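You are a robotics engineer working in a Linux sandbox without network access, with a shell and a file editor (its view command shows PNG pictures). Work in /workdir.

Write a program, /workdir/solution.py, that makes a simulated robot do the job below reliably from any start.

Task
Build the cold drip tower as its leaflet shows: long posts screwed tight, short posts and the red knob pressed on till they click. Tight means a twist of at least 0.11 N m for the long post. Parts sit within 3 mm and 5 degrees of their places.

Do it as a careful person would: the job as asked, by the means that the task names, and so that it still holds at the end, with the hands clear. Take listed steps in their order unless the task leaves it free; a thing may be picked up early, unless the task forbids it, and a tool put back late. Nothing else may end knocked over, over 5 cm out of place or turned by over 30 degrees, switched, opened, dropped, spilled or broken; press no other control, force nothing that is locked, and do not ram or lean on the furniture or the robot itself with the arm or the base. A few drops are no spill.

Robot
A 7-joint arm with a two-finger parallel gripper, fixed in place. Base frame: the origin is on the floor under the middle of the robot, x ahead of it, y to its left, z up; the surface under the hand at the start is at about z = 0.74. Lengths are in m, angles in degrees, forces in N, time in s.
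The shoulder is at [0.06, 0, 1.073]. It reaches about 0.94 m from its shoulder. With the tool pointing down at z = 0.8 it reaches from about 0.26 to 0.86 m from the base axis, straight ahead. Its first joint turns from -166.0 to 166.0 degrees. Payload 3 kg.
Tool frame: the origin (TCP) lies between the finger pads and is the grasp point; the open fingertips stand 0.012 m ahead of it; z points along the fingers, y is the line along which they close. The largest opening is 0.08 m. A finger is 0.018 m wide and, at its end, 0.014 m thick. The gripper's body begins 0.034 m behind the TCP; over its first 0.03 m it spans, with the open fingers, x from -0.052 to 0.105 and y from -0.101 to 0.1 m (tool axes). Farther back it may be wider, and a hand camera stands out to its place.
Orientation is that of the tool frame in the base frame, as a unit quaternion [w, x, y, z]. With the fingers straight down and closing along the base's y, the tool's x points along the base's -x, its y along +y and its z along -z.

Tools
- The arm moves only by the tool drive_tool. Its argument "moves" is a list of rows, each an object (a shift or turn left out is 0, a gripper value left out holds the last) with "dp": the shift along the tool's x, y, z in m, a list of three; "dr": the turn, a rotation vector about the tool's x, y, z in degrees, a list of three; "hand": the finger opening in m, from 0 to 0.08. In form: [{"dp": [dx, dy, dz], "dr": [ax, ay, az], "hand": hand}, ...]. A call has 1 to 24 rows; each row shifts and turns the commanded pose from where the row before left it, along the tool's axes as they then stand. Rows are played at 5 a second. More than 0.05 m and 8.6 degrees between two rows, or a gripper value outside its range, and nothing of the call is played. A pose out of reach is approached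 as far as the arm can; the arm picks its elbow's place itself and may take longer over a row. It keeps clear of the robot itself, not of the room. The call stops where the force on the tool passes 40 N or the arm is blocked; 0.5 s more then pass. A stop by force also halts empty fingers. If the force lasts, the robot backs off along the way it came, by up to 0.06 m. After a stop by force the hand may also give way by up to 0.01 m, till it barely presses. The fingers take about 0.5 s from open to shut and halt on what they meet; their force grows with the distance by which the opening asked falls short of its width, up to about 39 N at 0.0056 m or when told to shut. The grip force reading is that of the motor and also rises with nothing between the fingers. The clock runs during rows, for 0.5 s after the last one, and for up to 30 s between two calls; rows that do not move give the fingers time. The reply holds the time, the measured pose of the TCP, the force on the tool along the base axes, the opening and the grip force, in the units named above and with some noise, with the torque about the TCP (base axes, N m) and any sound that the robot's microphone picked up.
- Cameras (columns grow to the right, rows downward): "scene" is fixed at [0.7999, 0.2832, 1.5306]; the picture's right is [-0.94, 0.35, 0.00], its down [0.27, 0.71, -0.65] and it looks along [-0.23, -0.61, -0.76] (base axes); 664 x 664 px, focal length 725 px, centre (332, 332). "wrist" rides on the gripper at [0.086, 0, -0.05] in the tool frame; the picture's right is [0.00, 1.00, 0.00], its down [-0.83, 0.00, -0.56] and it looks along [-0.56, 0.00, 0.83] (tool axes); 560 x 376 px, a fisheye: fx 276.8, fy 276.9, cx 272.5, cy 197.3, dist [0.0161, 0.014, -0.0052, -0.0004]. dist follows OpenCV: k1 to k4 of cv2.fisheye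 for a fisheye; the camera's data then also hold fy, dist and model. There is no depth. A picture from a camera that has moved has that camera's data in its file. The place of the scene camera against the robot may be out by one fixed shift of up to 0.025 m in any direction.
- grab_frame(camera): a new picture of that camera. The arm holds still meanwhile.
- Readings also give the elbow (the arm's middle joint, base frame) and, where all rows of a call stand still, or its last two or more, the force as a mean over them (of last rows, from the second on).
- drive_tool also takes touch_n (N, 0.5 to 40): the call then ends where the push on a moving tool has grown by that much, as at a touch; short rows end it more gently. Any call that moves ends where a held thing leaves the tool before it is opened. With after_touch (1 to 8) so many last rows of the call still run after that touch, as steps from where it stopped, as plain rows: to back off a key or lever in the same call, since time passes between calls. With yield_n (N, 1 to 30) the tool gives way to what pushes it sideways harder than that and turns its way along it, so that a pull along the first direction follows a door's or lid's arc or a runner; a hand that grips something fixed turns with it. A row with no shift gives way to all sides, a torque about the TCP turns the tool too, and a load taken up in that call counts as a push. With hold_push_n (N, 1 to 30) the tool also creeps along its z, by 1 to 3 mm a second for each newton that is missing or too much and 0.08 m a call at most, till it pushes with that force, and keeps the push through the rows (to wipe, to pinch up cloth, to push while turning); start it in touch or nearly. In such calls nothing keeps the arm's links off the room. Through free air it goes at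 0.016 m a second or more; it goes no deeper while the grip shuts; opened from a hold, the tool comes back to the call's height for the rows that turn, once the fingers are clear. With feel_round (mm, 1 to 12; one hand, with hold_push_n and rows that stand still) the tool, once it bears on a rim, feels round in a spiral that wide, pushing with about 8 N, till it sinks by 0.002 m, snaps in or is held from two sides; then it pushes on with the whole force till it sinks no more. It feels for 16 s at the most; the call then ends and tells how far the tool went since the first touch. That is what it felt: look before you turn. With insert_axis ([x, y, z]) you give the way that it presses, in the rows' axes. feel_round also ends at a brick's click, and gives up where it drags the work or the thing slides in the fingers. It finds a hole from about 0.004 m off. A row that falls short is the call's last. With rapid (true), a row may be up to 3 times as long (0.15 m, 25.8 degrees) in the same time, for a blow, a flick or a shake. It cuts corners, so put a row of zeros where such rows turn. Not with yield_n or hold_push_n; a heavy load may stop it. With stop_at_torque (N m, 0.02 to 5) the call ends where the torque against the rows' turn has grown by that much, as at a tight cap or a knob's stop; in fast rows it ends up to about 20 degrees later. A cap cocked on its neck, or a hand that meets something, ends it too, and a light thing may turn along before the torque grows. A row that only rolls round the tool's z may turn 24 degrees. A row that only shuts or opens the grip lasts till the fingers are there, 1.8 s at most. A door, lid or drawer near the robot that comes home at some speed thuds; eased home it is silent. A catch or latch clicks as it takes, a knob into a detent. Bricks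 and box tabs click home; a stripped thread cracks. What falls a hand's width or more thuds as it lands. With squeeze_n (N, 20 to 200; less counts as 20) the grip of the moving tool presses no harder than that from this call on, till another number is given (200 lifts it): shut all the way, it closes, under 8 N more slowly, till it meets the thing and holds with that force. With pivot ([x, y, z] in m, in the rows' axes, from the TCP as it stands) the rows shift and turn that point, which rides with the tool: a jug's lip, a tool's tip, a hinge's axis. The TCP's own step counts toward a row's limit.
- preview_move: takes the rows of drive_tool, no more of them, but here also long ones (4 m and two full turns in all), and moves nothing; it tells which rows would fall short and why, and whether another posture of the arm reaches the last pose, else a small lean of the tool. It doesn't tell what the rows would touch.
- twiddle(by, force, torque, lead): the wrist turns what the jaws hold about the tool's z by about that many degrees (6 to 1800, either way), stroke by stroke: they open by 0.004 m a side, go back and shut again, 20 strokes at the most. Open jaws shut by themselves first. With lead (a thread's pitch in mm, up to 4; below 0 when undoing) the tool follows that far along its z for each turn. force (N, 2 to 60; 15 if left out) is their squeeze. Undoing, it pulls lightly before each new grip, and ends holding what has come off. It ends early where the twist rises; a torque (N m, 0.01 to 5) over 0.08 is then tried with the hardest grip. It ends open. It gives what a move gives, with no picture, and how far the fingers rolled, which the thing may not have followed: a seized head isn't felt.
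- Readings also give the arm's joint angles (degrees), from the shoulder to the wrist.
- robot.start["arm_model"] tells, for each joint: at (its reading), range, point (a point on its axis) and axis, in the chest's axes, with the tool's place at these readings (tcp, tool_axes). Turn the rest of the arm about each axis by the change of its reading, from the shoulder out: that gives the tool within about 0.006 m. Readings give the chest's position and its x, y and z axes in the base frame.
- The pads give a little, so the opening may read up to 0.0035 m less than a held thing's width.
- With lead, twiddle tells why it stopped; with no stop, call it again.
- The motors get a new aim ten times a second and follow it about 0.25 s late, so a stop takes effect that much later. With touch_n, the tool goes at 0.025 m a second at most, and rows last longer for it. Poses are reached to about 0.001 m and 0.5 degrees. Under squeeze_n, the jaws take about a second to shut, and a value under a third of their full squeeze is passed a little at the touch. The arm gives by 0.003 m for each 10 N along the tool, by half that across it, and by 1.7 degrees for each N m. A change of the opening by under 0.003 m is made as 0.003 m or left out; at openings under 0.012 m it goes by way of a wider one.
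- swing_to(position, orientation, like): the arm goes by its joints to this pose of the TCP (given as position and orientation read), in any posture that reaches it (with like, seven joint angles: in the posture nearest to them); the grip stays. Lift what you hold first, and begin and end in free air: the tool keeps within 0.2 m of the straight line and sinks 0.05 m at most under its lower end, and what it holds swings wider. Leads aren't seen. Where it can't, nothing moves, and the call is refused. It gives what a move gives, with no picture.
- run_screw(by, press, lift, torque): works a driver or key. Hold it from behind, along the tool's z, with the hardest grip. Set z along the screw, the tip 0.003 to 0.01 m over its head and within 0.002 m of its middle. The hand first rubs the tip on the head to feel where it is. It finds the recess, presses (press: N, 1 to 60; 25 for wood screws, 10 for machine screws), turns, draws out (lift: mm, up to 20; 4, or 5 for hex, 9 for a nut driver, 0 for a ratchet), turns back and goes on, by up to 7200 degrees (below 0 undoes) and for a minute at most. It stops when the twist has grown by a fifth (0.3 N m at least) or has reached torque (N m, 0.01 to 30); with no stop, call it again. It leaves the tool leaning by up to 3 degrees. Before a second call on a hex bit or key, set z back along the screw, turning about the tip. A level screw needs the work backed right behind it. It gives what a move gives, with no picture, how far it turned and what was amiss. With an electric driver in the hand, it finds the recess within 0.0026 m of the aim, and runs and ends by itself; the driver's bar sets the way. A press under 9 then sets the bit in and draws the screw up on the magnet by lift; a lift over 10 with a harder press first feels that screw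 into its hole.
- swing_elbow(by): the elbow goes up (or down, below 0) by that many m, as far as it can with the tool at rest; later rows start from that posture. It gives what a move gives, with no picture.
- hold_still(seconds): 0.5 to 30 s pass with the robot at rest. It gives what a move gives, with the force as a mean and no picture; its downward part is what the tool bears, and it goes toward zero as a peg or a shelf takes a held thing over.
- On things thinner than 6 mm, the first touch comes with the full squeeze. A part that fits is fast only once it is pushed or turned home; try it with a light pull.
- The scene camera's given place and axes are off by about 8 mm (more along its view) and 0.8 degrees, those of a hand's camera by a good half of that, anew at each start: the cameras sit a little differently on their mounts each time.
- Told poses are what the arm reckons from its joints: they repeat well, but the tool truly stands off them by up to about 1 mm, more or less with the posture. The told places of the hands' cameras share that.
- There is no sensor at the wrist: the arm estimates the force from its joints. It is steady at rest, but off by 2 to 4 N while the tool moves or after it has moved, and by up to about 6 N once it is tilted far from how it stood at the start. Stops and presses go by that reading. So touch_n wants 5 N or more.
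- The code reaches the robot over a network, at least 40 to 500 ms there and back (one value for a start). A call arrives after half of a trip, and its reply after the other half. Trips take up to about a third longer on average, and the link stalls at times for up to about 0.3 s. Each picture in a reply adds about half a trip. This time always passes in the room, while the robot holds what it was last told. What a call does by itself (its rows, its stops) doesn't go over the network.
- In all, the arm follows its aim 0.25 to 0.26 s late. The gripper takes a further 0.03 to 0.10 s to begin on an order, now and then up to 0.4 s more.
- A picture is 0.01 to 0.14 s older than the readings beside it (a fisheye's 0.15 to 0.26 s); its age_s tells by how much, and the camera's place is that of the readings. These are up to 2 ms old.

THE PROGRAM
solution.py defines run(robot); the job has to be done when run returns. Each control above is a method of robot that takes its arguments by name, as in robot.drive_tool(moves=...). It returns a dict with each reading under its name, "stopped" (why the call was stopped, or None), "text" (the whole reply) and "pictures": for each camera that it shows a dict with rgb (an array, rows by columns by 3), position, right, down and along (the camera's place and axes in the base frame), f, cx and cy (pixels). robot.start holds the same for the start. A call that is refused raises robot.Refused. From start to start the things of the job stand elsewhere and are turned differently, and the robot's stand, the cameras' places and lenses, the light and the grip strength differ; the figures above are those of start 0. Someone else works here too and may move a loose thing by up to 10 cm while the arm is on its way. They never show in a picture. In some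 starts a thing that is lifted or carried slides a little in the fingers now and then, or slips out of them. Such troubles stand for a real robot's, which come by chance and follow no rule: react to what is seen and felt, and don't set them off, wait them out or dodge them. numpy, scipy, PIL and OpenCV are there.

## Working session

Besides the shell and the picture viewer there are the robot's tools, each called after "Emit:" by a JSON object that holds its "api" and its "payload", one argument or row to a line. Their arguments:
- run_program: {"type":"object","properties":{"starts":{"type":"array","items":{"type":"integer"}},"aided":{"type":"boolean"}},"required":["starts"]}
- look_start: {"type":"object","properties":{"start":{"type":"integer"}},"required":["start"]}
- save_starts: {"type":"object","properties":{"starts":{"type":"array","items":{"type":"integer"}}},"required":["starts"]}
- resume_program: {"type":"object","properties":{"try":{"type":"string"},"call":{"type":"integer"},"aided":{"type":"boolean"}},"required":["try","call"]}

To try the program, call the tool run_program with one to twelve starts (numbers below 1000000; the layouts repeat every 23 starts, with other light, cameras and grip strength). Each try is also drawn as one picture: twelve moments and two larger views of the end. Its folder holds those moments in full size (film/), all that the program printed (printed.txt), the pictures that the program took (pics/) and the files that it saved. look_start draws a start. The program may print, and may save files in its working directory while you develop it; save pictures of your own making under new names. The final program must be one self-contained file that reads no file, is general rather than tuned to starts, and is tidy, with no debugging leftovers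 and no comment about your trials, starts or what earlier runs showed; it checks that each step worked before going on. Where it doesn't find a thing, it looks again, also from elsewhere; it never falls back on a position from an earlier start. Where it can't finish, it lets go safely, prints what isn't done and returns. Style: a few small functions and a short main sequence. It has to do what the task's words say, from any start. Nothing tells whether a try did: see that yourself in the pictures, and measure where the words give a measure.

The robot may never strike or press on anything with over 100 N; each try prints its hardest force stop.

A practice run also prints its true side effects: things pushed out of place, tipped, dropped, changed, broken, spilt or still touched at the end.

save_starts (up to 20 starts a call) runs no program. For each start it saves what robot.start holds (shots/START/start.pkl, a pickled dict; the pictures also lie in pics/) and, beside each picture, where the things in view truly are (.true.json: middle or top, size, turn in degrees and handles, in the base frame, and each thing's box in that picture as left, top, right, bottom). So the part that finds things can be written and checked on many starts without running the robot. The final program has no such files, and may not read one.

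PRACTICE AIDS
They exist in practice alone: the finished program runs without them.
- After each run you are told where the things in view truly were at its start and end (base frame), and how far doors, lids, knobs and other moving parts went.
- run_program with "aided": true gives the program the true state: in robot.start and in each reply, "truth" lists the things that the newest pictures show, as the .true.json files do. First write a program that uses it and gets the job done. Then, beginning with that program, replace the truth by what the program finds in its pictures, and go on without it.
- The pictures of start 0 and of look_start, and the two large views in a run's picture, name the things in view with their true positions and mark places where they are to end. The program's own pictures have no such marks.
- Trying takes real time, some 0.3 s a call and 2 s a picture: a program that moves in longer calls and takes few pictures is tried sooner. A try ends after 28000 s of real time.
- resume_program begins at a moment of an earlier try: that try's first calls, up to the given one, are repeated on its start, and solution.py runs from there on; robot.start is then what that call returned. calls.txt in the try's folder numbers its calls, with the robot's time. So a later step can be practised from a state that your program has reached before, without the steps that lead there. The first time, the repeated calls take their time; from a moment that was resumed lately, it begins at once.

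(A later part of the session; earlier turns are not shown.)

```bash
cd /workdir && cat src/e_job.py
```

```text
# ---------------------------------------------------------------- the work place

# Survey poses: azimuth from the middle of the work, reach, height, roll and tilt.
SURVEY = [(-33, 490, 1000, 0, 15), (0, 520, 1000, 0, 15), (30, 530, 1000, 0, 15), (15, 620, 980, 90, 0),
          (30, 700, 1000, 180, 34), (10, 680, 980, 180, 34), (-10, 680, 980, 180, 34), (-30, 700, 1000, 180, 34),
          (-14, 580, 980, 90, 0)]
SURE = 0.2
ORIGIN = Pose(np.zeros(3), np.eye(3))


class Bench:
    """What stands where, and what the hand holds."""

    def __init__(self, robot):
        self.arm = Arm(robot)
        self.loose, self.tower, self.fixed, self.done = [], [], [], []
        self.held = self.grip = self.lost = self.cover = self.middle = None
        _S["bench"] = self  #DEV

    def others(self, part=None):
        return [t for t in self.loose + self.tower if t is not part and t is not self.held]

    def movable(self):
        return [t for t in self.loose if t.kind not in ("rod", "stand")]

    def obstacles(self, part=None):
        return self.others(part) + self.fixed + self.arm.bumps

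    def carried(self):
        """Where the held part is."""
        return self.grip.moved_with(ORIGIN, self.arm.pose)

    def tool_for(self, place):
        """The tool pose that brings the held part to the place."""
        rot = place.rot @ self.grip.rot.T
        return Pose(place.pos - rot @ self.grip.pos, rot)

    def go(self, goal):
        points, floor = hand_points(self.arm.width), TABLE + 160
        if self.held:
            points, floor = np.vstack([points, self.grip.points]), TABLE
        self.arm.move(*route(self.arm.pose, goal, points, self.obstacles(), floor), still=3)

    def travel(self, goal):
        """Goes to the pose, and keeps the elbow from drifting aside."""
        self.go(goal)
        if self.arm.elbow_aside() > 25:
            self.arm.call("swing_elbow", by=0.3)
            self.arm.move(goal, still=2)
        if self.arm.elbow_aside() > 40:
            self.go(from_coordinates(to_coordinates(goal) * [1, 0, 0, 1, 0, 0] + [0, 555, 1110, 0, 0, 0]))
            self.arm.reset_posture()
            self.go(goal)


def sweep(bench, aside=0):
    """Pictures of the whole table."""
    views = []
    for angle, r, z, roll, tilt in SURVEY:
        angle += bench.middle + aside
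        pose = Pose(polar(angle, r, z), frame(angle + roll, tilt))
        while clearance([pose], hand_points(80), bench.obstacles())[0] < 20:
            pose = within_reach(raised(pose, 20))
        bench.travel(pose)
        views.append(bench.arm.look())
    return views


def look_around(bench, spot, distance, rolls):
    """Pictures of a spot from several sides."""
    views = []
    for roll in rolls:
        axes = [frame(azimuth(spot) + roll + more, tilt) for more in (-30, -15, 0, 15, 30) for tilt in (0, 17, 34, 50)]
        for farther in (0, 50, 110):
            poses = [Pose(spot - rot @ (CAMERA + (distance + farther) * CAMERA_AXIS), rot) for rot in axes]
            pose = best_pose(poses, hand_points(bench.arm.width), bench.obstacles(), 15, roll)
            if pose:
                bench.travel(pose)
                views.append(bench.arm.look())
                break
    return views or [bench.arm.look()]


def correct_camera(arm, views, error):
    arm.camera_errors.append(error)
    for view in views:
        view.correct(error)


def find_parts(bench, views):
    """All the parts, and the pictures laid out over the table. Looks again from elsewhere if some are missing."""
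    kinds = [kind for kind, look in LOOKS.items() for _ in range(look.count)]
    for aside in (-12, 12, None):
        overhead = Overhead(views, polar(bench.middle, 600, TABLE), 620)
        fits = find(kinds, overhead, [])
        log("found", [(f.thing.kind, round(f.score, 2)) for f in fits[-4:]])  #DEV
        missing = Counter(kinds) - Counter(fit.thing.kind for fit in fits if fit.score > 0.6 * SURE)
        if not missing:
            return [fit.thing for fit in fits], overhead
        if aside:
            views += sweep(bench, aside)
    raise Trouble(f"not to be seen: {', '.join(missing)}")


def survey(bench):
    """Looks over the table, learns how the camera sits, and finds the parts and what is in the way."""
    scene = bench.arm.robot.start["pictures"]["scene"]
    eye, along = np.array(scene["position"]) * 1000, np.array(scene["along"])
    bench.middle = azimuth(eye + along * (TABLE - eye[2]) / along[2])
    views = sweep(bench)
    pairs = match_features(views)
    correct_camera(bench.arm, views, error_from_features(views, pairs))
    points, miss, sound = intersect(views, pairs, np.zeros(6))
    bench.fixed = find_leaflet(points[sound & (abs(miss) < 0.6) & (points[:, 2] > TABLE + 15)])
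    parts, overhead = find_parts(bench, views)
    base, rod = first_of("base", parts), first_of("rod", parts)
    parts.append(examine(Thing("stand", rod.pos - UP * ROD_FOOT), views, parts, 2).thing)
    bench.tower, bench.loose = [base], [part for part in parts if part is not base]
    bench.cover, clutter = find_clutter(overhead, parts + bench.fixed)
    bench.fixed.append(clutter)
    views += look_around(bench, base.middle, 170, (150, 45, -60))
    for reach in (4, 3, 2, 1.5, 1.5):
        correct_camera(bench.arm, views, error_from_edges(views, parts, reach))
    log("camera", np.sum(bench.arm.camera_errors[1:], 0))  #DEV


def first_of(kind, things):
    return next(thing for thing in things if thing.kind == kind)


def notice_moves(bench, view):
    """Follows loose parts that are no longer where they were, as far as the picture shows them."""
    for part in bench.movable():
        others = bench.others(part)
        if length(part.middle - view.eye) > 330 or not view.sees(part.points + UP, others).all():
            continue
        if recognise(part, view, others, 4).score < SURE / 2:
            for fit in find([part.kind], Overhead([view], np.r_[part.pos[:2], TABLE], 140), others):
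                log("  NOTICED", part.kind, fit.score, fit.thing.pos - part.pos)  #DEV
                if fit.score > 1.5 * SURE:
                    part.take_place(fit.thing)


def best_guess(bench, part, views, reach):
    """Where the pictures most likely show a part that has gone."""
    others, spot = bench.others(part), np.r_[part.pos[:2], TABLE]
    fits = [search(part.kind, Overhead(views, spot, reach), others, 6), settle(examine(part, views, others), views, others)]
    if fits[0].score < 2.5 * SURE:
        guesses = tumbled(part.kind, nearest_views(part, views), others, spot + UP * 140)
        fits.append(best_settled([fit_freely(guess, views, others) for guess in guesses[:16]], views, others))
    log("  AGAIN", part.kind, [(round(f.score, 2), f.thing.middle.round(), round(f.thing.lean)) for f in fits if f.score > 0.1])  #DEV
    return max((fit for fit in fits if fit.count > 30 and abs(azimuth(fit.thing.pos) - bench.middle) < 60),
               key=lambda fit: fit.score, default=NOTHING)


def find_again(bench, part):
    """Looks for a part that has gone: near its last place, then all over the table."""
    bench.lost, others = part, bench.others(part)
    bench.arm.jaws(80)
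    for aside in (None, 0, 14):
        spot = np.r_[part.pos[:2], (TABLE + part.pos[2]) / 2]
        views = look_around(bench, spot, 270, (0, 90, 170)) if aside is None else sweep(bench, aside)
        fit = best_guess(bench, part, views, 220 if aside is None else 600)
        if fit.score > SURE / 3 and (fit.score < 2.5 * SURE or fit.thing.lean > 2):
            close = look_around(bench, fit.thing.middle, 170, (170, 70, -40))
            views = close + nearest_views(fit.thing, views)[:3 - len(close)]
            fits = [examine(guess, views, others, 14, 20) for guess in (fit.thing, fit.thing.spun(180))]
            fit = best_settled(fits, views, others)
            log("  CLOSER", fit.score, fit.thing.middle, round(fit.thing.lean), len(close))  #DEV
        if fit.score > 1.25 * SURE:
            bench.lost = None
            return part.take_place(fit.thing)
    raise Trouble(f"the {part.kind} is not to be seen")


# ---------------------------------------------------------------- taking and putting down

# Where each kind is held: the height of the grasp point above its foot, and its width there.
GRIPS = {
    "coaster": (15.8, 54), "carafe": (42, 54), "collar": (18, 46), "long post": (97, 22),
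    "large shelf": (14.5, 43.6), "amber glass": (48, 54.2), "filter": (45, 7.8), "spreader": (19.5, 54.2),
    "short post": (58, 15.2), "small shelf": (14.5, 24.8), "blue glass": (48, 58), "rod": (66, 7.2),
    "lid": (19.5, 57.8), "knob": (15, 21),
}
LOWER_GRIPS = {"long post": [45, 14], "short post": [16], "rod": [20]}
TILTS = (0, 10, 20, 30, 40, 48, 54, -12, -18, -23, -28)


def fingertip_drop(tilt):
    return abs(frame(0, tilt)[2]) @ [9, 0, 12]


def grasp_poses(part, tilts, foot=0.0):
    """Tool poses that hold a part from its upper side. A shelf is held between its hole and an edge."""
    height, width = GRIPS[part.kind]
    if part.round:
        outward = heading(part.local(2 * part.pos - [*SHOULDER[:2], part.pos[2]]))
        spots = [(np.zeros(3), outward + roll) for roll in (*range(-165, 196, 15), 188, 201)]
    else:
        out = [0, part.solids[0].hx - width / 2, 0]
        spots = [(turn(UP * side) @ out, side + flip) for side in (0, 90, 180, 270) for flip in (0, 180)]
    return [Pose(part.world(spot + UP * max(height, foot + 2 + fingertip_drop(tilt))), part.rot @ frame(yaw, tilt))
            for (spot, yaw), tilt in product(spots, tilts)]


def lying_grasps(part, skews):
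    """Tool poses that hold a toppled part. Gripped askew, it turns into line as the fingers shut."""
    fingers, yaw = skin(hand_shape(opening_for(part))[2:], 30), heading(part.rot[:, 2])
    spots = part.world(np.outer([5 + 0.75 * GRIPS[part.kind][0]] + LOWER_GRIPS.get(part.kind, []), UP))
    poses, floor = [], max(TABLE, part.bottom) + 0.3
    for spot, flip, tilt, roll, skew in product(spots, (0, 180), (-16, 0, 16, 30, 46, 54), (0, -12, 12, -30, 30), skews):
        sideways = turn(turn(UP * (yaw + skew))[:, 0] * roll)
        rot = sideways @ frame(yaw + skew + flip, tilt)
        lift = max(3, (floor - spot[2] - (fingers @ rot[2]).min()) / sideways[2, 2])
        if lift < fingertip_drop(tilt) - 2.5:
            poses.append(Pose(spot + lift * sideways[:, 2], rot))
    return poses


def lined_up(part, pose):
    """Where the part is once the fingers have shut on it in that pose."""
    if abs(pose.rot[:, 1] @ part.rot[:, 2]) < 0.05:
        return part.at(part.pos)
    skew = (heading(pose.rot[:, 1]) - heading(part.rot[:, 2])) % 180 - 90
    return part.moved_with(pose, Pose(pose.pos, turn(UP * skew) @ pose.rot))


def lean_left(grip):
    """How far a part in that grip still leans when the hand has turned as far as the table lets it."""
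    tilt, height = heading([-grip.rot[2, 2], grip.rot[0, 2]]), grip.local(ORIGIN.pos)[2]
    return np.clip(tilt, -20 - 0.42 * height, min(76, 48 + 0.6 * height)) - tilt


def can_stand(grip):
    return abs(lean_left(grip)) < min(30, 60 * grip.radius / grip.height)


def opening_for(part, skew=0.0):
    return min(80, GRIPS[part.kind][1] + (14 + 0.6 * skew if part.fallen else 22))


def choose_grasp(part, obstacles, least=3):
    """The best pose to take the part in: with the hand upright if there is room for that."""
    points = hand_points(opening_for(part))
    if part.inverted:
        return best_pose(grasp_poses(part.flipped(), (-22, -28, 54), part.solids[0].z0), points, obstacles, least)
    if not part.fallen or part.kind not in TOPPLED:
        pose = part.lean < 35 and best_pose(grasp_poses(part, TILTS[:1]), points, obstacles, max(least, 5))
        return pose or best_pose(grasp_poses(part, TILTS), points, obstacles, least)
    pose = best_pose([p for p in lying_grasps(part, [0]) if can_stand(part.moved_with(p, ORIGIN))], points, obstacles, least)
    for skew in (0, 15, 30, 42):
        poses = [] if pose else lying_grasps(part, {-skew, skew})
        poses = [p for p in poses if all(o.distance(lined_up(part, p).points).min() > -3 for o in obstacles)]
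        pose = pose or best_pose(poses, hand_points(opening_for(part, skew)), obstacles, least)
    return pose


def make_room(bench, part):
    """Moves aside loose parts until the hand can get at this one; gives the pose to take it in."""
    movable = [t for t in bench.movable() if t is not part]
    for _ in range(5):
        pose = choose_grasp(part, bench.obstacles(part))
        if pose:
            return pose
        pose = choose_grasp(part, [t for t in bench.obstacles(part) if t not in movable], 0.5)
        way = [raised(pose, by) for by in (0, 30, 70)] if pose else []
        blockers = [t for t in movable if way and clearance(way, hand_points(opening_for(part)), [t]).min() < 3]
        if pose and not blockers:
            return pose
        blocker = next((t for t in blockers if choose_grasp(t, bench.obstacles(t))), None)
        if blocker is None:
            break
        log("ROOM for", part.kind)  #DEV
        take(bench, blocker)
        set_down(bench, part)
    raise Trouble(f"the hand cannot get at the {part.kind}")


def hover_over(bench, part):
    """Brings the open hand over the part, wherever that now is; gives the pose to take it in."""
    for _ in range(4):
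        pose = make_room(bench, part)
        log("take", part.kind, to_coordinates(pose), best_pose.gap)  #DEV
        bench.travel(raised(pose, 60))
        bench.arm.jaws(opening_for(part, length(turn_between(part.rot, lined_up(part, pose).rot))))
        view = bench.arm.look()
        fit, before = recognise(part, view, bench.others()), part.at(part.pos)
        log("  seen", fit.score, fit.thing.pos - part.pos)  #DEV
        notice_moves(bench, view)
        if fit.score > SURE:
            hand = view.hand.at(*pose).moved_with(before, fit.thing)
            part.take_place(fit.thing)
            if clearance([hand], hand_points(opening_for(part)), bench.obstacles(part))[0] > 0:
                return Pose(hand.pos, hand.rot)
        elif length(part.pos - before.pos) < 1:
            find_again(bench, part)
    raise Trouble(f"the {part.kind} does not stay where it was seen")


def take(bench, part):
    """Grips the part, measures how it sits between the fingers, and lifts it."""
    arm, pose = bench.arm, hover_over(bench, part)
    arm.move(raised(pose, max(25, part.points[:, 2].max() + 18 - pose.pos[2])), step=20)
    arm.follow(way_between(arm.pose, pose, 5.0) + [pose] * 2, touch_n=7)
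    fit = recognise(part, arm.look(), bench.others(), 3)
    log("  at", arm.pose.pos - pose.pos, fit.score, (fit.thing.pos - part.pos) @ pose.rot)  #DEV
    if length(arm.pose.pos - pose.pos) > 4 or fit.score < SURE / 2:
        raise Trouble(f"the {part.kind} did not come between the fingers")
    arm.jaws(0)
    if not by_its_body(part, arm):
        raise Trouble(f"the fingers did not shut on the {part.kind}")
    fit = refine(lined_up(part, pose), [arm.look()], [], (1.5, 1.5, 0.05, 0.01, 0.01, 3), (7, 5, 4, 3, 2, 2))
    log("  shut", fit.score, (fit.thing.middle - part.middle) @ pose.rot)  #DEV
    bench.held, bench.grip = part, fit.thing.moved_with(arm.pose, ORIGIN)
    arm.move(raised(arm.pose, 45), step=15)
    if not by_its_body(part, arm):
        measure_grip(bench, arm.look())


def holds(bench):
    return bench.held and bench.arm.width > 3


def by_its_body(part, arm):
    """Whether the fingers span the part where they should; a post that slips may be caught by its pin."""
    return -5.5 < arm.width - GRIPS[part.kind][1] < 3


def check_grip(bench):
    if not holds(bench):
        raise Trouble(f"the {bench.held.kind} has slipped from the fingers")


def measure_grip(bench, view):
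    """Finds in the picture how the held part now sits between the fingers: it may have slid down, or swung."""
    check_grip(bench)
    held, tool = bench.carried(), bench.arm.pose
    drops = np.outer(np.arange(GRIPS[held.kind][0] - 14 - held.height, 4, 0.5), UP)
    swung = [held.moved_with(tool, Pose(tool.pos, tool.rot @ turn([0, a, 0]))) for a in range(-24, 25, 2)]
    guesses = held, slide([held], [view], [], drops), slide(swung, [view], [], lattice(14, 1.0, *tool.rot.T[::2]))
    fits = [refine(guess, [view], [], (0.15, 0.15, 3, 0.01, 0.01, 1), (4, 3, 2, 2)) for guess in guesses]
    best = np.argmax([fit.score - doubt for fit, doubt in zip(fits, (0, 0.01, 0.18))])
    log("  SLID" if best else "  grip", *[f.score for f in fits], fits[best].thing.middle - held.middle)  #DEV
    bench.grip = fits[best].thing.moved_with(tool, ORIGIN)


def bring(bench, places, above, carrier=None):
    """Carries the held part to above the first of the places that suits the hand; gives that place, turned to suit."""
    for place in places:
        turned = [place.spun(angle) for angle in range(0, 360, 15 if place.round else 90)]
        pose = best_pose([bench.tool_for(p) for p in turned], hand_points(bench.arm.width + 10), bench.obstacles(carrier), 0)
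        if pose:
            log("bring", to_coordinates(pose), best_pose.gap)  #DEV
            bench.travel(raised(pose, above))
            return bench.grip.moved_with(ORIGIN, pose)
    raise Trouble(f"the hand cannot bring the {bench.held.kind} to its place")


def draw_back(arm, kind):
    """Opens the fingers a little and draws the hand up."""
    arm.jaws(13 if kind == "filter" else GRIPS[kind][1] + 12)
    arm.move(within_reach(raised(arm.pose, 24)), step=8)
    arm.move(within_reach(raised(arm.pose, 36)), step=20, still=3)


def let_go(bench):
    part, bench.held = bench.held, None
    part.take_place(bench.carried())
    draw_back(bench.arm, part.kind)


def free_spots(bench, part, shunned):
    """Bare places on the table, the best first: clear of the tower, of the shunned part, and of the arm's way to far parts."""
    def lane(thing, r):
        return length(spots - np.linspace(thing.pos, polar(azimuth(thing.pos), r, TABLE), 6)[:, None]).min(0)

    spots = np.array([polar(bench.middle + a, r, TABLE + 10) for a in range(-54, 55, 2) for r in range(400, 760, 15)])
    far = [t for t in bench.others(part) if t is shunned or length(t.pos[:2] - SHOULDER[:2]) > 800]
    room = np.min([bench.cover.distance(spots) + 20, lane(bench.tower[0], 900) - 130]
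                  + [lane(t, min(650, length(t.pos[:2] - SHOULDER[:2]))) - 80 for t in far]
                  + [t.distance(spots) for t in bench.obstacles(part)], 0) - part.radius - 40 * part.fallen
    merit = np.minimum(room, 60) - 0.04 * length(spots - part.pos)
    log("  spot room", room[merit.argmax()])  #DEV
    return spots[np.argsort(-merit)[:200:10]] - UP * 10


def resting_places(bench, shunned):
    """Places to leave the held part: standing, leaning so that it drops on its foot, or else on its side."""
    part, grip = bench.held, bench.grip
    turned = turn(np.clip(lean_left(grip), -95, 95) * grip.rot[1])
    shape = part.at(np.zeros(3), turned if can_stand(grip) or part.inverted else part.rot)
    return [shape.at(spot - np.r_[shape.middle[:2], shape.bottom]) for spot in free_spots(bench, part, shunned)]


def set_down(bench, shunned=None):
    """Puts the held part on a free spot of the table, or the rod in its stand."""
    arm, part = bench.arm, bench.held
    stand = first_of("stand", bench.loose) if part.kind == "rod" and can_stand(bench.grip) else None
    places, above = ([Thing("rod", stand.pos + UP * ROD_FOOT)], 30) if stand else (resting_places(bench, shunned), 12)
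    place = bring(bench, places, above + 13, stand)
    measure_grip(bench, arm.look())
    arm.move(raised(bench.tool_for(place), above), step=5)
    arm.feel_to(raised(bench.tool_for(place), -8))
    log("  down", bench.carried().pos - place.pos)  #DEV
    let_go(bench)
    if 1 < place.lean < 45:
        place = Thing(part.kind, np.r_[place.pos[:2], TABLE])
    fit = recognise(place, arm.look(), bench.others(part))
    log("  set", fit.score, fit.thing.pos - place.pos)  #DEV
    part.take_place(fit.thing)
    if fit.score < SURE:
        find_again(bench, part)
```

```bash
cd /workdir && cat src/f_build.py; cat dev/build.py; cat dev/m22.py; cat dev/ed.py; ls dev runs
```

```text
# ---------------------------------------------------------------- the tower

# The leaflet's steps: the part, what it goes on, where on that, and how far it goes in.
Step = namedtuple("Step", "kind carrier offset depth")
STEPS = [
    Step("coaster", "base", (0, 0, 22), 14),
    Step("carafe", "base", (0, 0, 30), 6),
    Step("collar", "carafe", (0, 0, 54), 6),
    *[Step("long post", "base", (x, y, 22), 11) for x, y in LONG_AT],
    Step("large shelf", "base", (0, 0, 127), 14),
    Step("amber glass", "large shelf", (0, 0, -10), 20),
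    Step("filter", "amber glass", (0, 0, 4), 52),
    Step("spreader", "amber glass", (0, 0, 50), 6),
    *[Step("short post", "large shelf", (x, y, 10), 11) for x, y in SHORT_AT],
    Step("small shelf", "large shelf", (0, 0, 74), 14),
    Step("blue glass", "small shelf", (0, 0, -6), 16),
    Step("rod", "blue glass", (0, 0, 4.3), 52),
    Step("lid", "blue glass", (0, 0, 50), 24),
    Step("knob", "rod", (0, 0, 61.7), 9),
]
# How far above its place a part may still be once it is in: a thread or a snap holds it up, or the ring stops the fingers.
SLACK = {"coaster": 13.8, "long post": 6.5, "short post": 5, "knob": 4.5}


def place_of(step, tower):
    return Thing(step.kind, first_of(step.carrier, tower).world(step.offset), tower[0].rot)


def follow_tower(bench, view):
    """Brings the tower's place up to date from its topmost board; tells whether the picture shows it there."""
    board = [part for part in bench.tower if not part.round][-1]
    others = bench.others(board) + ([bench.carried()] if bench.held else [])
    fit = refine(board, [view], neighbours(board, others), (2, 2, 0.01, 0.01, 0.01, 1), (4, 3, 2, 2))
    wide = examine(board, [view], others, 9, 9, 0.5)
    fit = wide if wide.score > fit.score + 0.05 else fit
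    log("  tower", fit.score, fit.thing.pos[:2] - board.pos[:2], turn_between(board.rot, fit.thing.rot)[2])  #DEV
    if fit.score > 1.5 * SURE:
        shift_tower(bench, board.at(board.pos), fit.thing)
    return fit.score > 1.5 * SURE


def shift_tower(bench, old, new):
    for part in bench.tower:
        part.take_place(part.moved_with(old, new))


def find_tower(bench):
    """Looks for the tower from several sides."""
    base = bench.tower[0]
    views = look_around(bench, (base.pos + bench.tower[-1].pos) / 2, 270, (-45, 45, 135))
    overhead = Overhead(views, base.pos, 200)
    fit = max((examine(guess, views, bench.others(base), 9) for guess in [base] + overhead.standing("base")[:3]),
              key=lambda f: f.score)
    log("  TOWER AGAIN", fit.score, fit.thing.pos - base.pos)  #DEV
    if fit.score < SURE:
        raise Trouble("the base is not to be seen")
    spin = (turn_between(base.rot, fit.thing.rot)[2] + 45) % 90 - 45
    shift_tower(bench, base.at(base.pos), Pose(fit.thing.pos, base.rot @ turn(UP * spin)))


def fetch(bench, kind):
    """Takes a part of that kind with the hand upright; what can only be had aslant is first moved to a free spot."""
    def awkwardness(part):
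        pose = choose_grasp(part, bench.obstacles(part))
        if bench.tower[0].distance(np.r_[part.middle[:2], TABLE]) < 0:
            return -99
        return tilt_of(pose) - min(20, *clearance([pose], hand_points(40), bench.obstacles(part))) if pose else 99

    part = min((part for part in bench.loose if part.kind == kind), key=awkwardness)
    for _ in range(4):
        take(bench, part)
        if bench.grip.lean > 177 and by_its_body(part, bench.arm):
            return part
        set_down(bench)
    raise Trouble(f"the {kind} cannot be taken upright")


def rod_aside(bench, view):
    """How far the top of the rod stands aside; it has some play in its seat."""
    rod, others = first_of("rod", bench.tower), [bench.carried()]
    top = Thing("rod top", rod.world(UP * (rod.height - 8)))
    near, wide = (refine(slide([top], [view], others, lattice(reach, 0.4, *LEVEL)), [view], others) for reach in (1.3, 10))
    fit = wide if wide.score > near.score + 0.08 else near
    log("  rod top", near.score, wide.score, fit.thing.pos - top.pos)  #DEV
    return (fit.thing.pos - top.pos) * (fit.score > 1.5 * SURE)


def aim(bench, step):
    """Holds the part over its place and measures both in one picture; gives the place, and how far aside to enter."""
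    carrier, on_rod = first_of(step.carrier, bench.tower), step.kind in ("lid", "knob")
    place = bring(bench, [place_of(step, bench.tower)], step.depth + 20 + 22 * on_rod, carrier)
    view, before = bench.arm.look(), carrier.at(carrier.pos)
    measure_grip(bench, view)
    if bench.grip.lean < (177 if step.kind in FASTEN else 168) or not by_its_body(bench.held, bench.arm):
        raise Trouble(f"the {step.kind} hangs badly in the fingers")
    if not follow_tower(bench, view):
        raise Trouble("the tower is not where it was")
    if carrier.round:
        others = bench.others(carrier) + [bench.carried()]
        fit = refine(carrier, [view], others, (0.3, 0.3, 0.01, 0.01, 0.01, 0.01), (3, 2, 2))
        log("  carrier", fit.score, fit.thing.pos[:2] - carrier.pos[:2])  #DEV
        carrier.take_place(fit.thing)
    return place.moved_with(before, carrier), rod_aside(bench, view) if on_rod else np.zeros(3)


def insert(bench, step, place, aside):
    """Lowers the held part into its place; if it stops short, pushes a little harder and then feels round."""
    def seated():
        log("  down", bench.carried().pos - place.pos)  #DEV
        return arm.clicked or bench.carried().pos[2] - place.pos[2] < SLACK.get(step.kind, 3.3)

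    arm, arm.clicked = bench.arm, False
    entry = place.at(place.pos + aside * (step.depth + 16) / (step.depth + 8))
    arm.move(raised(bench.tool_for(entry), step.depth + 8), step=4)
    for force in (6, 8):
        arm.feel_to(Pose(arm.pose.pos + place.pos - bench.carried().pos - UP * 8, arm.pose.rot), force)
        check_grip(bench)
        if seated():
            return
    log("  FELT")  #DEV
    arm.follow([arm.pose] * 5, hold_push_n=8, feel_round=3)
    check_grip(bench)
    if not seated():
        raise Trouble(f"the {step.kind} does not go into its place")


def screw_tight(arm, place):
    """Turns a long post till it holds against the twist asked; tells whether it did."""
    for _ in range(4):
        arm.call("twiddle", by=1440, force=15, torque=0.16, lead=1.0)
        log("  rolled", arm.reply.get("fingers rolled"))  #DEV
        if "torque asked" in (arm.reply["stopped"] or ""):
            return True
    return False


def press_home(arm, place):
    """Presses a part on by its sides and, failing that, with the fingertips on its top; tells whether it clicked."""
    if not arm.clicked:
        arm.feel_to(raised(arm.pose, -24), 28)
    if not arm.clicked:
        top = place.solids[0].z1 if place.kind == "short post" else place.height
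        arm.jaws(GRIPS[place.kind][1] + 10)
        arm.move(Pose(place.pos + UP * (top + 19), arm.pose.rot), step=6, still=2)
        arm.jaws(9)
        arm.feel_to(raised(arm.pose, -28), 35)
        log("  TOP PRESS")  #DEV
        arm.move(raised(arm.pose, 6))
    return arm.clicked


FASTEN = {"long post": screw_tight, "short post": press_home, "knob": press_home}


def matches(part, place):
    askew = 0 if part.round else abs((turn_between(place.rot, part.rot)[2] + 45) % 90 - 45)
    return length(part.middle - place.middle) < 3 and max(part.lean, askew) < 5


def sits(bench, step, part, views):
    """Whether the pictures show the part in its place."""
    place, carrier = place_of(step, bench.tower), first_of(step.carrier, bench.tower)
    others = [other for other in bench.others(part) if other is not carrier]
    fit = refine(place, views, others, (1, 1, 0.3, 0.5, 0.5, 1), (4, 3, 2, 2))
    log("  placed", fit.score, fit.thing.middle - place.middle, fit.thing.lean)  #DEV
    part.take_place(place)
    return fit.score > SURE and matches(fit.thing, place)


def confirm(bench, step, part):
    """Checks that the part sits in its place: in one picture, or in doubt from all round."""
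    view = bench.arm.look()
    follow_tower(bench, view)
    if not sits(bench, step, part, [view]):
        log("  DOUBT")  #DEV
        bench.arm.jaws(80)
        return sits(bench, step, part, look_around(bench, part.middle, 150, (-60, 45, 150)))
    return True


def recover(bench):
    """After a mishap: stands a part that is still held on the table, or finds the one that fell."""
    arm = bench.arm
    if holds(bench):
        arm.move(within_reach(raised(arm.pose, 70)), step=10)
        set_down(bench)
        find_tower(bench)
    elif bench.held:
        bench.lost = bench.held
        let_go(bench)
    else:
        arm.jaws(max(30, arm.width + 8))
        arm.move(within_reach(raised(arm.pose, 70)), step=15)
    if bench.lost:
        find_again(bench, bench.lost)


def clear_way(bench):
    """Moves aside the parts that would be hard to get at by their turn, unless the next few steps make that easier."""
    tower = list(bench.tower)
    for step in STEPS[len(tower) - 1:]:
        tower.append(place_of(step, tower))
    order = [part.kind for part in tower]

    def grasp_after(part, count):
        waiting = [t for t in bench.loose if t is not part and t.kind not in order[:count]]
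        return choose_grasp(part, tower[:count] + waiting + bench.fixed, 8)

    for part in sorted(bench.movable(), key=lambda t: -t.height):
        its_turn = order.index(part.kind) + LOOKS[part.kind].count - 1
        late = grasp_after(part, its_turn)
        if late and tilt_of(late) < 25:
            continue
        now = choose_grasp(part, bench.obstacles(part), 8)
        if late and (not now or tilt_of(now) > tilt_of(late) - 15):
            continue
        if now or not grasp_after(part, min(its_turn, len(bench.tower) + 4)):
            log("CLEAR", part.kind)  #DEV
            take(bench, part)
            set_down(bench)


def mount(bench, step):
    """One step of the leaflet. A part counts to the tower as soon as it is in, so that nothing fast is pulled at."""
    place = place_of(step, bench.tower)
    part = next((t for t in bench.loose if t.kind == step.kind and matches(t, place)), None)
    if part is None or step.kind in FASTEN:
        part = fetch(bench, step.kind)
        place, aside = aim(bench, step)
        insert(bench, step, place, aside)
    bench.loose.remove(part)
    bench.tower.append(part)
    part.take_place(place)
    bench.held = None
    fast = step.kind in FASTEN and FASTEN[step.kind](bench.arm, place)
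    draw_back(bench.arm, step.kind)
    if not confirm(bench, step, part) and not fast:
        bench.loose.append(bench.tower.pop())
        find_again(bench, part)
        raise Trouble(f"the {step.kind} did not stay in its place")
    if fast or step.kind not in FASTEN:
        bench.done.append(step)


def attempt(bench, action, *arguments):
    """Does the action and tells whether it worked; after a mishap it frees the hand again."""
    try:
        action(bench, *arguments)
        return True
    except Trouble as trouble:
        log("  TROUBLE", trouble)  #DEV
        print(f"A mishap: {trouble}.")
    if action is not recover and not any(attempt(bench, recover) for _ in range(3)):
        raise Trouble("a mishap could not be made good")
    return False


def build(bench):
    """Goes through the leaflet; a step that goes wrong is begun afresh."""
    tries = Counter()
    while len(bench.tower) <= len(STEPS):
        step = STEPS[len(bench.tower) - 1]
        save_state(bench, step.kind)  #DEV
        tries[step] += 1
        if tries[step] > 7:
            raise Trouble(f"the {step.kind} could not be put in")
        if tries[step] == 1 and len(bench.tower) in (1, 4, 8, 12) and not attempt(bench, clear_way):
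            attempt(bench, clear_way)
        attempt(bench, mount, step)


def stand_back(bench):
    """Lowers what is still held till it bears, lets go, and takes the hand away from the work."""
    arm = bench.arm
    with suppress(Trouble):
        if holds(bench):
            arm.feel_to(Pose(np.r_[arm.pose.pos[:2], TABLE], arm.pose.rot))
            let_go(bench)
        bench.travel(Pose(polar(bench.middle, 370, 1080), frame(bench.middle)))


def run(robot):
    bench = Bench(robot)
    if STATE: globals()["survey"] = lambda b: (load_state(b, STATE), b.done.extend(STEPS[:len(b.tower) - 1]))  #DEV
    try:
        survey(bench)
        build(bench)
    except Trouble as trouble:
        print(f"Stopped, as {trouble}.")
    save_state(bench, "end")  #DEV
    stand_back(bench)
    left = [step.kind for step in STEPS if step not in bench.done]
    print(f"Not done: {', '.join(left)}." if left else "The tower is built.")
"""build.py final | build.py main.py [state file]"""
import sys, glob, base64, zlib
src=''.join(open(f).read() for f in sorted(glob.glob('/workdir/src/[a-y]_*.py')))
if sys.argv[1]=='final':
    src=''.join(l for l in src.splitlines(True) if '#DEV' not in l)
else:
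    src+=open('/workdir/dev/log.py').read()
    src+='STATE = %r\n'%(base64.b64encode(zlib.compress(open(sys.argv[2],'rb').read())) if len(sys.argv)>2 else None)
    if sys.argv[1]!='dev': src+=open(sys.argv[1]).read()
compile(src,'solution.py','exec'); open('/workdir/solution.py','w').write(src); print(src.count('\n'),'lines')

_go, _dropped = Bench.go, set()
def _drop_go(self, goal):
    n = len(self.tower)
    if self.held and n not in _dropped and length(goal.pos[:2] - self.tower[0].pos[:2]) < 90:
        _dropped.add(n)
        rng = np.random.default_rng(int(abs(self.tower[0].pos[0]) * 10) + n)
        if n not in (5, 6, 13, 14):
            pts = np.vstack([hand_points(self.arm.width), self.grip.points])
            r = route(self.arm.pose, goal, pts, self.obstacles(), TABLE)
            way = [p for a, b in zip([self.arm.pose] + r, r) for p in way_between(a, b, 8)]
            d = rng.uniform(0, 80)
            k = next(i for i, p in enumerate(way) if length(p.pos[:2] - goal.pos[:2]) < d + 1)
            self.arm.move(*way[:k:4], way[k]); self.arm.jaws(self.arm.width + 20)
            self.arm.move(raised(self.arm.pose, 15), still=3); self.arm.width = 0
            log('DROPPED', self.held.kind, round(d))
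            raise Trouble('test release')
    _go(self, goal)
Bench.go = _drop_go
def sub(f,a,b):
    import glob
    f=glob.glob('/workdir/src/'+f+'_*.py')[0]; s=open(f).read(); assert s.count(a)==1,(f,a,s.count(a)); open(f,'w').write(s.replace(a,b))
def redo(f,name,new):
    """replace a top-level def"""
    import glob,re
    f=glob.glob('/workdir/src/'+f+'_*.py')[0]; s=open(f).read()
    m=re.search(r'^(def|class) '+name+r'\b.*?(?=\n\n\n|\n?\Z)',s,re.S|re.M); assert m,name
    open(f,'w').write(s[:m.start()]+new.strip('\n')+s[m.end():] if new else s[:m.start()-3]+s[m.end():])
dev:
build.py
cal0.py
common.py
crop.py
dims.py
ed.py
fitdims.py
joints.py
l.sh
leaf.py
lib0.py
lib1.py
log.py
m1.py
m20.py
m21.py
m22.py
mont.py
show.py
slips.py
t1.py
t2.py
t3.py
t4.py
t5.py
t6.py
t7.py
t8.py
top.py
v.py
why.py

runs:
003_start1
004_start17
004_start8
005_start11
005_start17
005_start8
006_start1
006_start6
006_start9
007_start23
007_start25
007_start28
007_start30
007_start35
007_start37
007_start41
007_start43
008_start0
009_start0
010_start0
011_start0
012_start0
013_start0
014_start0
015_start20
015_start5
015_start7
016_start7
017_start1
017_start12
017_start18
017_start2
017_start20
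017_start3
017_start5
017_start7
018_start1
018_start12
018_start18
018_start2
018_start20
018_start5
019_start22
019_start3
019_start4
020_start1
020_start102
020_start105
020_start12
020_start2
020_start20
021_start102
021_start106
021_start107
021_start108
022_start102
022_start106
022_start107
022_start108
```

```bash
cd /workdir && python dev/build.py dev && cat dev/log.py dev/l.sh dev/v.py dev/common.py; df -h /workdir | tail -1; du -sh runs
```

```text
1695 lines

import pickle as _pk, time as _tm
np.set_printoptions(suppress=True, linewidth=200, precision=1)
_S = dict(n=0, calls=0, bench=None, t0=_tm.time())
def log(*a):
    with open('log.txt', 'a') as f: print(*[round(float(x), 2) if isinstance(x, (float, np.floating)) else x for x in a], file=f)
def log_call(arm, control, args):
    _S['calls'] += 1; r = arm.reply; args = {k: v for k, v in args.items() if k != 'squeeze_n'}
    with open('full.txt', 'a') as f: print('#', _S['calls'], control, {k: (len(v) if k == 'moves' else v) for k, v in args.items()}, '\n', r['text'], file=f)
    if r['stopped'] or control != 'drive_tool' or len(args) > 1 or 'hand' in args['moves'][0] or 'heard' in r:
        log('    #%d t%.0f' % (_S['calls'], r['time_s']), control[:5], {k: (len(v) if k == 'moves' else v) for k, v in args.items()}, arm.pose.pos, 'F', r['wrist_force'], 'w', arm.width, r.get('heard', '').upper(), (r['stopped'] or '')[:150])
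def _th(ts): return [(t.kind, t.pos.copy(), t.rot.copy()) for t in ts]
def log_view(v):
    _S['calls'] += 1; b = _S['bench']
    d = dict(rgb=cv2.imencode('.png', v.rgb)[1], focal=v.focal, centre=v.centre, lens=v.lens, eye=v.eye, axes=v.axes, tool=(v.hand.pos, v.hand.rot), width=b.arm.width,
             loose=_th(t for t in b.loose if t is not b.held), tower=_th(b.tower), held=_th([b.carried()] if b.held else []))
    _pk.dump(d, open('v%03d.pk' % _S['n'], 'wb')); log('    view', _S['n']); _S['n'] += 1
def _pp(c): return (np.packbits(c.gaps == 0), c.gaps.shape, c.corner, c.top)
def _up(d):
    bits, shape, corner, top = d; c = Patches.__new__(Patches)
    c.gaps = cv2.distanceTransform(1 - np.unpackbits(bits)[:shape[0] * shape[1]].reshape(shape), cv2.DIST_L2, 5) * 2.5; c.corner, c.top = corner, top
    return c
def save_state(b, tag):
    if b.cover is None: return
    d = dict(loose=_th(b.loose), tower=_th(b.tower), fixed=[(t.kind, t.pos, t.rot, [tuple(s) for s in t.solids]) for t in b.fixed[:-1]], middle=b.middle, errors=b.arm.camera_errors,
             cover=_pp(b.cover), clutter=_pp(b.fixed[-1]), calls=_S['calls'])
    _pk.dump(d, open('s%03d.st' % _S['calls'], 'wb')); log('== STATE call', _S['calls'], tag, 'real %.0f' % (_tm.time() - _S['t0']))
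def load_state(b, blob):
    import base64, zlib
    d = _pk.loads(zlib.decompress(base64.b64decode(blob))) if isinstance(blob, bytes) else blob
    b.loose, b.tower = [Thing(*t) for t in d['loose']], [Thing(*t) for t in d['tower']]
    b.fixed = [Thing(k, p, r, [Solid(*s) for s in ss]) for k, p, r, ss in d['fixed']] + [_up(d['clutter'])]
    b.middle, b.arm.camera_errors, b.cover = d['middle'], d['errors'], _up(d['cover'])
    _S['calls'] = d['calls']
#!/bin/bash
# l.sh run [from-pattern]: compact log
f=$(ls -d /workdir/runs/*$1 | tail -1)/log.txt
sed -n "/${2:-.}/,\$p" $f | sed -E "s/stopped in row [0-9]+: the force on the tool changed.*/TOUCH/; s/; the commanded pose.*//; s/stopped in row [0-9]+: //; s/ +/ /g; s/'//g; s/\[ /[/g; s/drive \{moves: 2\}.* w /jaws /; s/drive \{moves: [0-9]+, /{/; s/ t[0-9]+ / /; s/-0\. /0 /g" | grep -v "touch_n: 8}.*[0-9] *$" | grep -v swing | tr '\n' '|' | sed 's/|== /\n== /g; s/| */| /g'; echo
"""v.py run cols size view[r]... (r: raw, no overlay)"""
from common import *
d=rundir(sys.argv[1]); tiles=[]
for a in sys.argv[4:]:
    v=load_view(d,int(a.rstrip('r'))); T=v.loose+v.tower+v.held
    tiles.append(overlay(v,[] if 'r' in a else T,T,int(sys.argv[3]),label=a))
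sheet(tiles,int(sys.argv[2]))
import sys, glob, pickle, os, time
import numpy as np, cv2
sys.path.insert(0,'/workdir/dev')
np.set_printoptions(suppress=True, linewidth=170, precision=2)
for f in sorted(glob.glob('/workdir/src/[a-y]_*.py')): exec(compile(open(f).read(), f, 'exec'))
NAMES={'drip tower base':'base','cork coaster':'coaster','glass carafe':'carafe','carafe collar':'collar','amber grounds glass':'amber glass','filter disc':'filter','spreader dish':'spreader','blue water glass':'blue glass','valve rod':'rod','water glass lid':'lid','valve knob':'knob'}
def truth_things(T):
    out=[]
    for t in T:
        k=NAMES.get(t['name'],t['name'])
        if k in SHAPES: out.append(Thing(k,np.r_[t['centre'][:2],t['foot_top_z'][0]]*1000,turn(UP*t['yaw'])))
    return out
def raw_views(d):
    vs=[]
    for f in sorted(glob.glob(d+'/0*.pkl')):
        r=pickle.load(open(f,'rb'))
        if 'wrist' not in r['pictures']: continue
        l=r['last']; w,x,y,z=l['orientation']
        v=View(r['pictures']['wrist'],np.array(l['position'])*1000,Rotation.from_quat([x,y,z,w]).as_matrix(),l['grip_width']*1000)
        v.truth=truth_things(r.get('truth',[])); n=f.split('/')[-1][4:-4].replace('_',' '); v.name=NAMES.get(n,n); vs.append(v)
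    return vs
def old_views(d):
    vs=raw_views(d)
    if not os.path.exists(d+'/cal.npy'):
        import crop; crop.load(d)
    mount=(np.mean([(v.hand.pos-v.eye)@v.axes for v in vs],0),Rotation.from_matrix([v.axes.T@v.hand.rot for v in vs]).mean().as_matrix())
    for v in vs: v.correct(np.load(d+'/cal.npy'))
    return vs
def overlay(v,things,others=(),size=330,focus=None,label='',gain=1.0):
    if focus is None: x0,y0,w,h=0,0,560,376; s=size/560
    else:
        uv=v.project(focus.world(np.vstack(focus.curves(v.eye,3)))); c=(uv.max(0)+uv.min(0))/2; w=h=min(560,max(40,(uv.max(0)-uv.min(0)).max()*1.25)); x0,y0=c-w/2; s=size/w
    im=cv2.warpAffine(v.rgb[:,:,::-1].copy(),np.array([[s,0,-x0*s],[0,s,-y0*s]],float),(size,int(round(h*s))),flags=cv2.INTER_CUBIC)
    im=np.clip(im*gain,0,255).astype('u1')
    for t in things:
        own,n=v.outline(t,[o for o in others if o is not t]) if t.kind!='hand' else (np.vstack(t.curves(v.eye,2)),0)
        for p in (v.project(t.world(own))-[x0,y0])*s: cv2.circle(im,(int(p[0]*16),int(p[1]*16)),10,(0,255,0) if t.kind!='collar' else (255,0,255),-1,cv2.LINE_AA,4)
    cv2.putText(im,label,(3,12),0,.42,(0,0,255),1)
    return im
def sheet(tiles,cols,path='/tmp/a.jpg'):
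    h=max(t.shape[0] for t in tiles); tiles=[cv2.copyMakeBorder(t,0,h-t.shape[0],0,0,0) for t in tiles]
    while len(tiles)%cols: tiles.append(tiles[0]*0)
    cv2.imwrite(path,np.vstack([np.hstack(tiles[i:i+cols]) for i in range(0,len(tiles),cols)]))
def dims(kind,obs):
    """obs: list of (thing, view, others). Regress radius/height corrections per curve."""
    t=obs[0][0]; labels=[f'ring r{r.r} z{r.z}' for r in t.rings]; cen=[(r.x,r.y,True) for r in t.rings]
    for s in t.solids:
        if s.round: labels+=[f'circ r{s.hx} z{s.z0}',f'circ r{s.hx} z{s.z1}',f'side r{s.hx}',f'side r{s.hx}']; cen+=[(s.x,s.y,True)]*4
        else: labels+=[f'sq {s.hx} z{s.z0}']*4+[f'sq {s.hx} z{s.z1}']*4; cen+=[(s.x,s.y,False)]*8
    cen=np.array(cen,float); rows={}
    for t,v,others in obs:
        own,n=v.outline(t,others,1.5)
        if not len(own): continue
        ids=v.ids; uv=v.project(t.world(own)); off,cl=v.edge_offsets(uv,n,3)
        rad=own[:,:2]-cen[ids,:2]; sq=np.sign(rad)*(abs(rad)>=abs(rad).max(1)[:,None]); rad=np.where(cen[ids,2:]>0,rad/length(rad)[:,None],sq)
        J=[((v.project(t.world(own+d*.1))-uv)*n).sum(1)*10 for d in (np.c_[rad,rad[:,0]*0],UP,np.c_[np.sign(cen[ids,:2]),rad[:,0]*0])]
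        for i,r in zip(ids,np.c_[J[0],J[1],J[2],off,cl]): rows.setdefault(labels[i],[]).append(r)
    for l,r in rows.items():
        r=np.array(r); x=np.zeros(3)
        if len(r)<12: continue
        for it in range(15):
            w=r[:,4]/(1+((r[:,3]-r[:,:3]@x)/max(.4,2-it*.3))**2); x=np.linalg.solve(r[:,:3].T*w@r[:,:3]+np.eye(3)*.5,r[:,:3].T@(w*r[:,3]))
        print(f'   {kind:12s} {l:18s} n={len(r):5d} dr={x[0]:5.2f} dz={x[1]:5.2f} dpos={x[2]:5.2f} support={np.mean(r[:,4]*np.exp(-(r[:,3]-r[:,:3]@x)**2)):.2f}')
def all_truth(vs):
    T=[]
    for v in vs[::-1]:
        for t in v.truth:
            if not any(length(t.pos-u.pos)<3 or (t.kind==u.kind and 'post' not in t.kind) for u in T): T.append(t)
    return T
def surveyed(d):
    vs=[v for v in raw_views(d) if v.name=='survey']; pairs=match_features(vs); e=error_from_features(vs,pairs)
    for v in vs: v.correct(e); del v.open_area
    return vs,pairs
def load_view(d,n):
    r=pickle.load(open(f'{d}/v{n:03d}.pk','rb'))
    pic=dict(rgb=cv2.imdecode(r['rgb'],1),f=r['focal'][0],fy=r['focal'][1],cx=r['centre'][0],cy=r['centre'][1],dist=r['lens'][:-1][::-1],position=r['eye']/1000,right=r['axes'][:,0],down=r['axes'][:,1],along=r['axes'][:,2])
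    v=View(pic,*r['tool'],r['width'])
    for k in ('loose','tower','held'): setattr(v,k,[Thing(*t) for t in r[k]])
    if not v.tower:
        for e in pickle.load(open(sorted(glob.glob(d+'/s*.st'))[0],'rb'))['errors']: v.correct(e)
    return v
def rundir(a): return sorted(glob.glob(f'/workdir/runs/*{a}'))[-1]
def fake_bench(st):
    ns={}; exec(open('/workdir/dev/log.py').read(),globals()); globals()['log']=print
    np.set_printoptions(suppress=True, linewidth=170, precision=2)
    b=Bench.__new__(Bench); b.arm=type('A',(),{'bumps':[]})(); b.held=b.grip=None; load_state(b,pickle.load(open(st,'rb'))); return b
/dev/vda        252G  4.0G   78G   5% /
2.5G	runs
```

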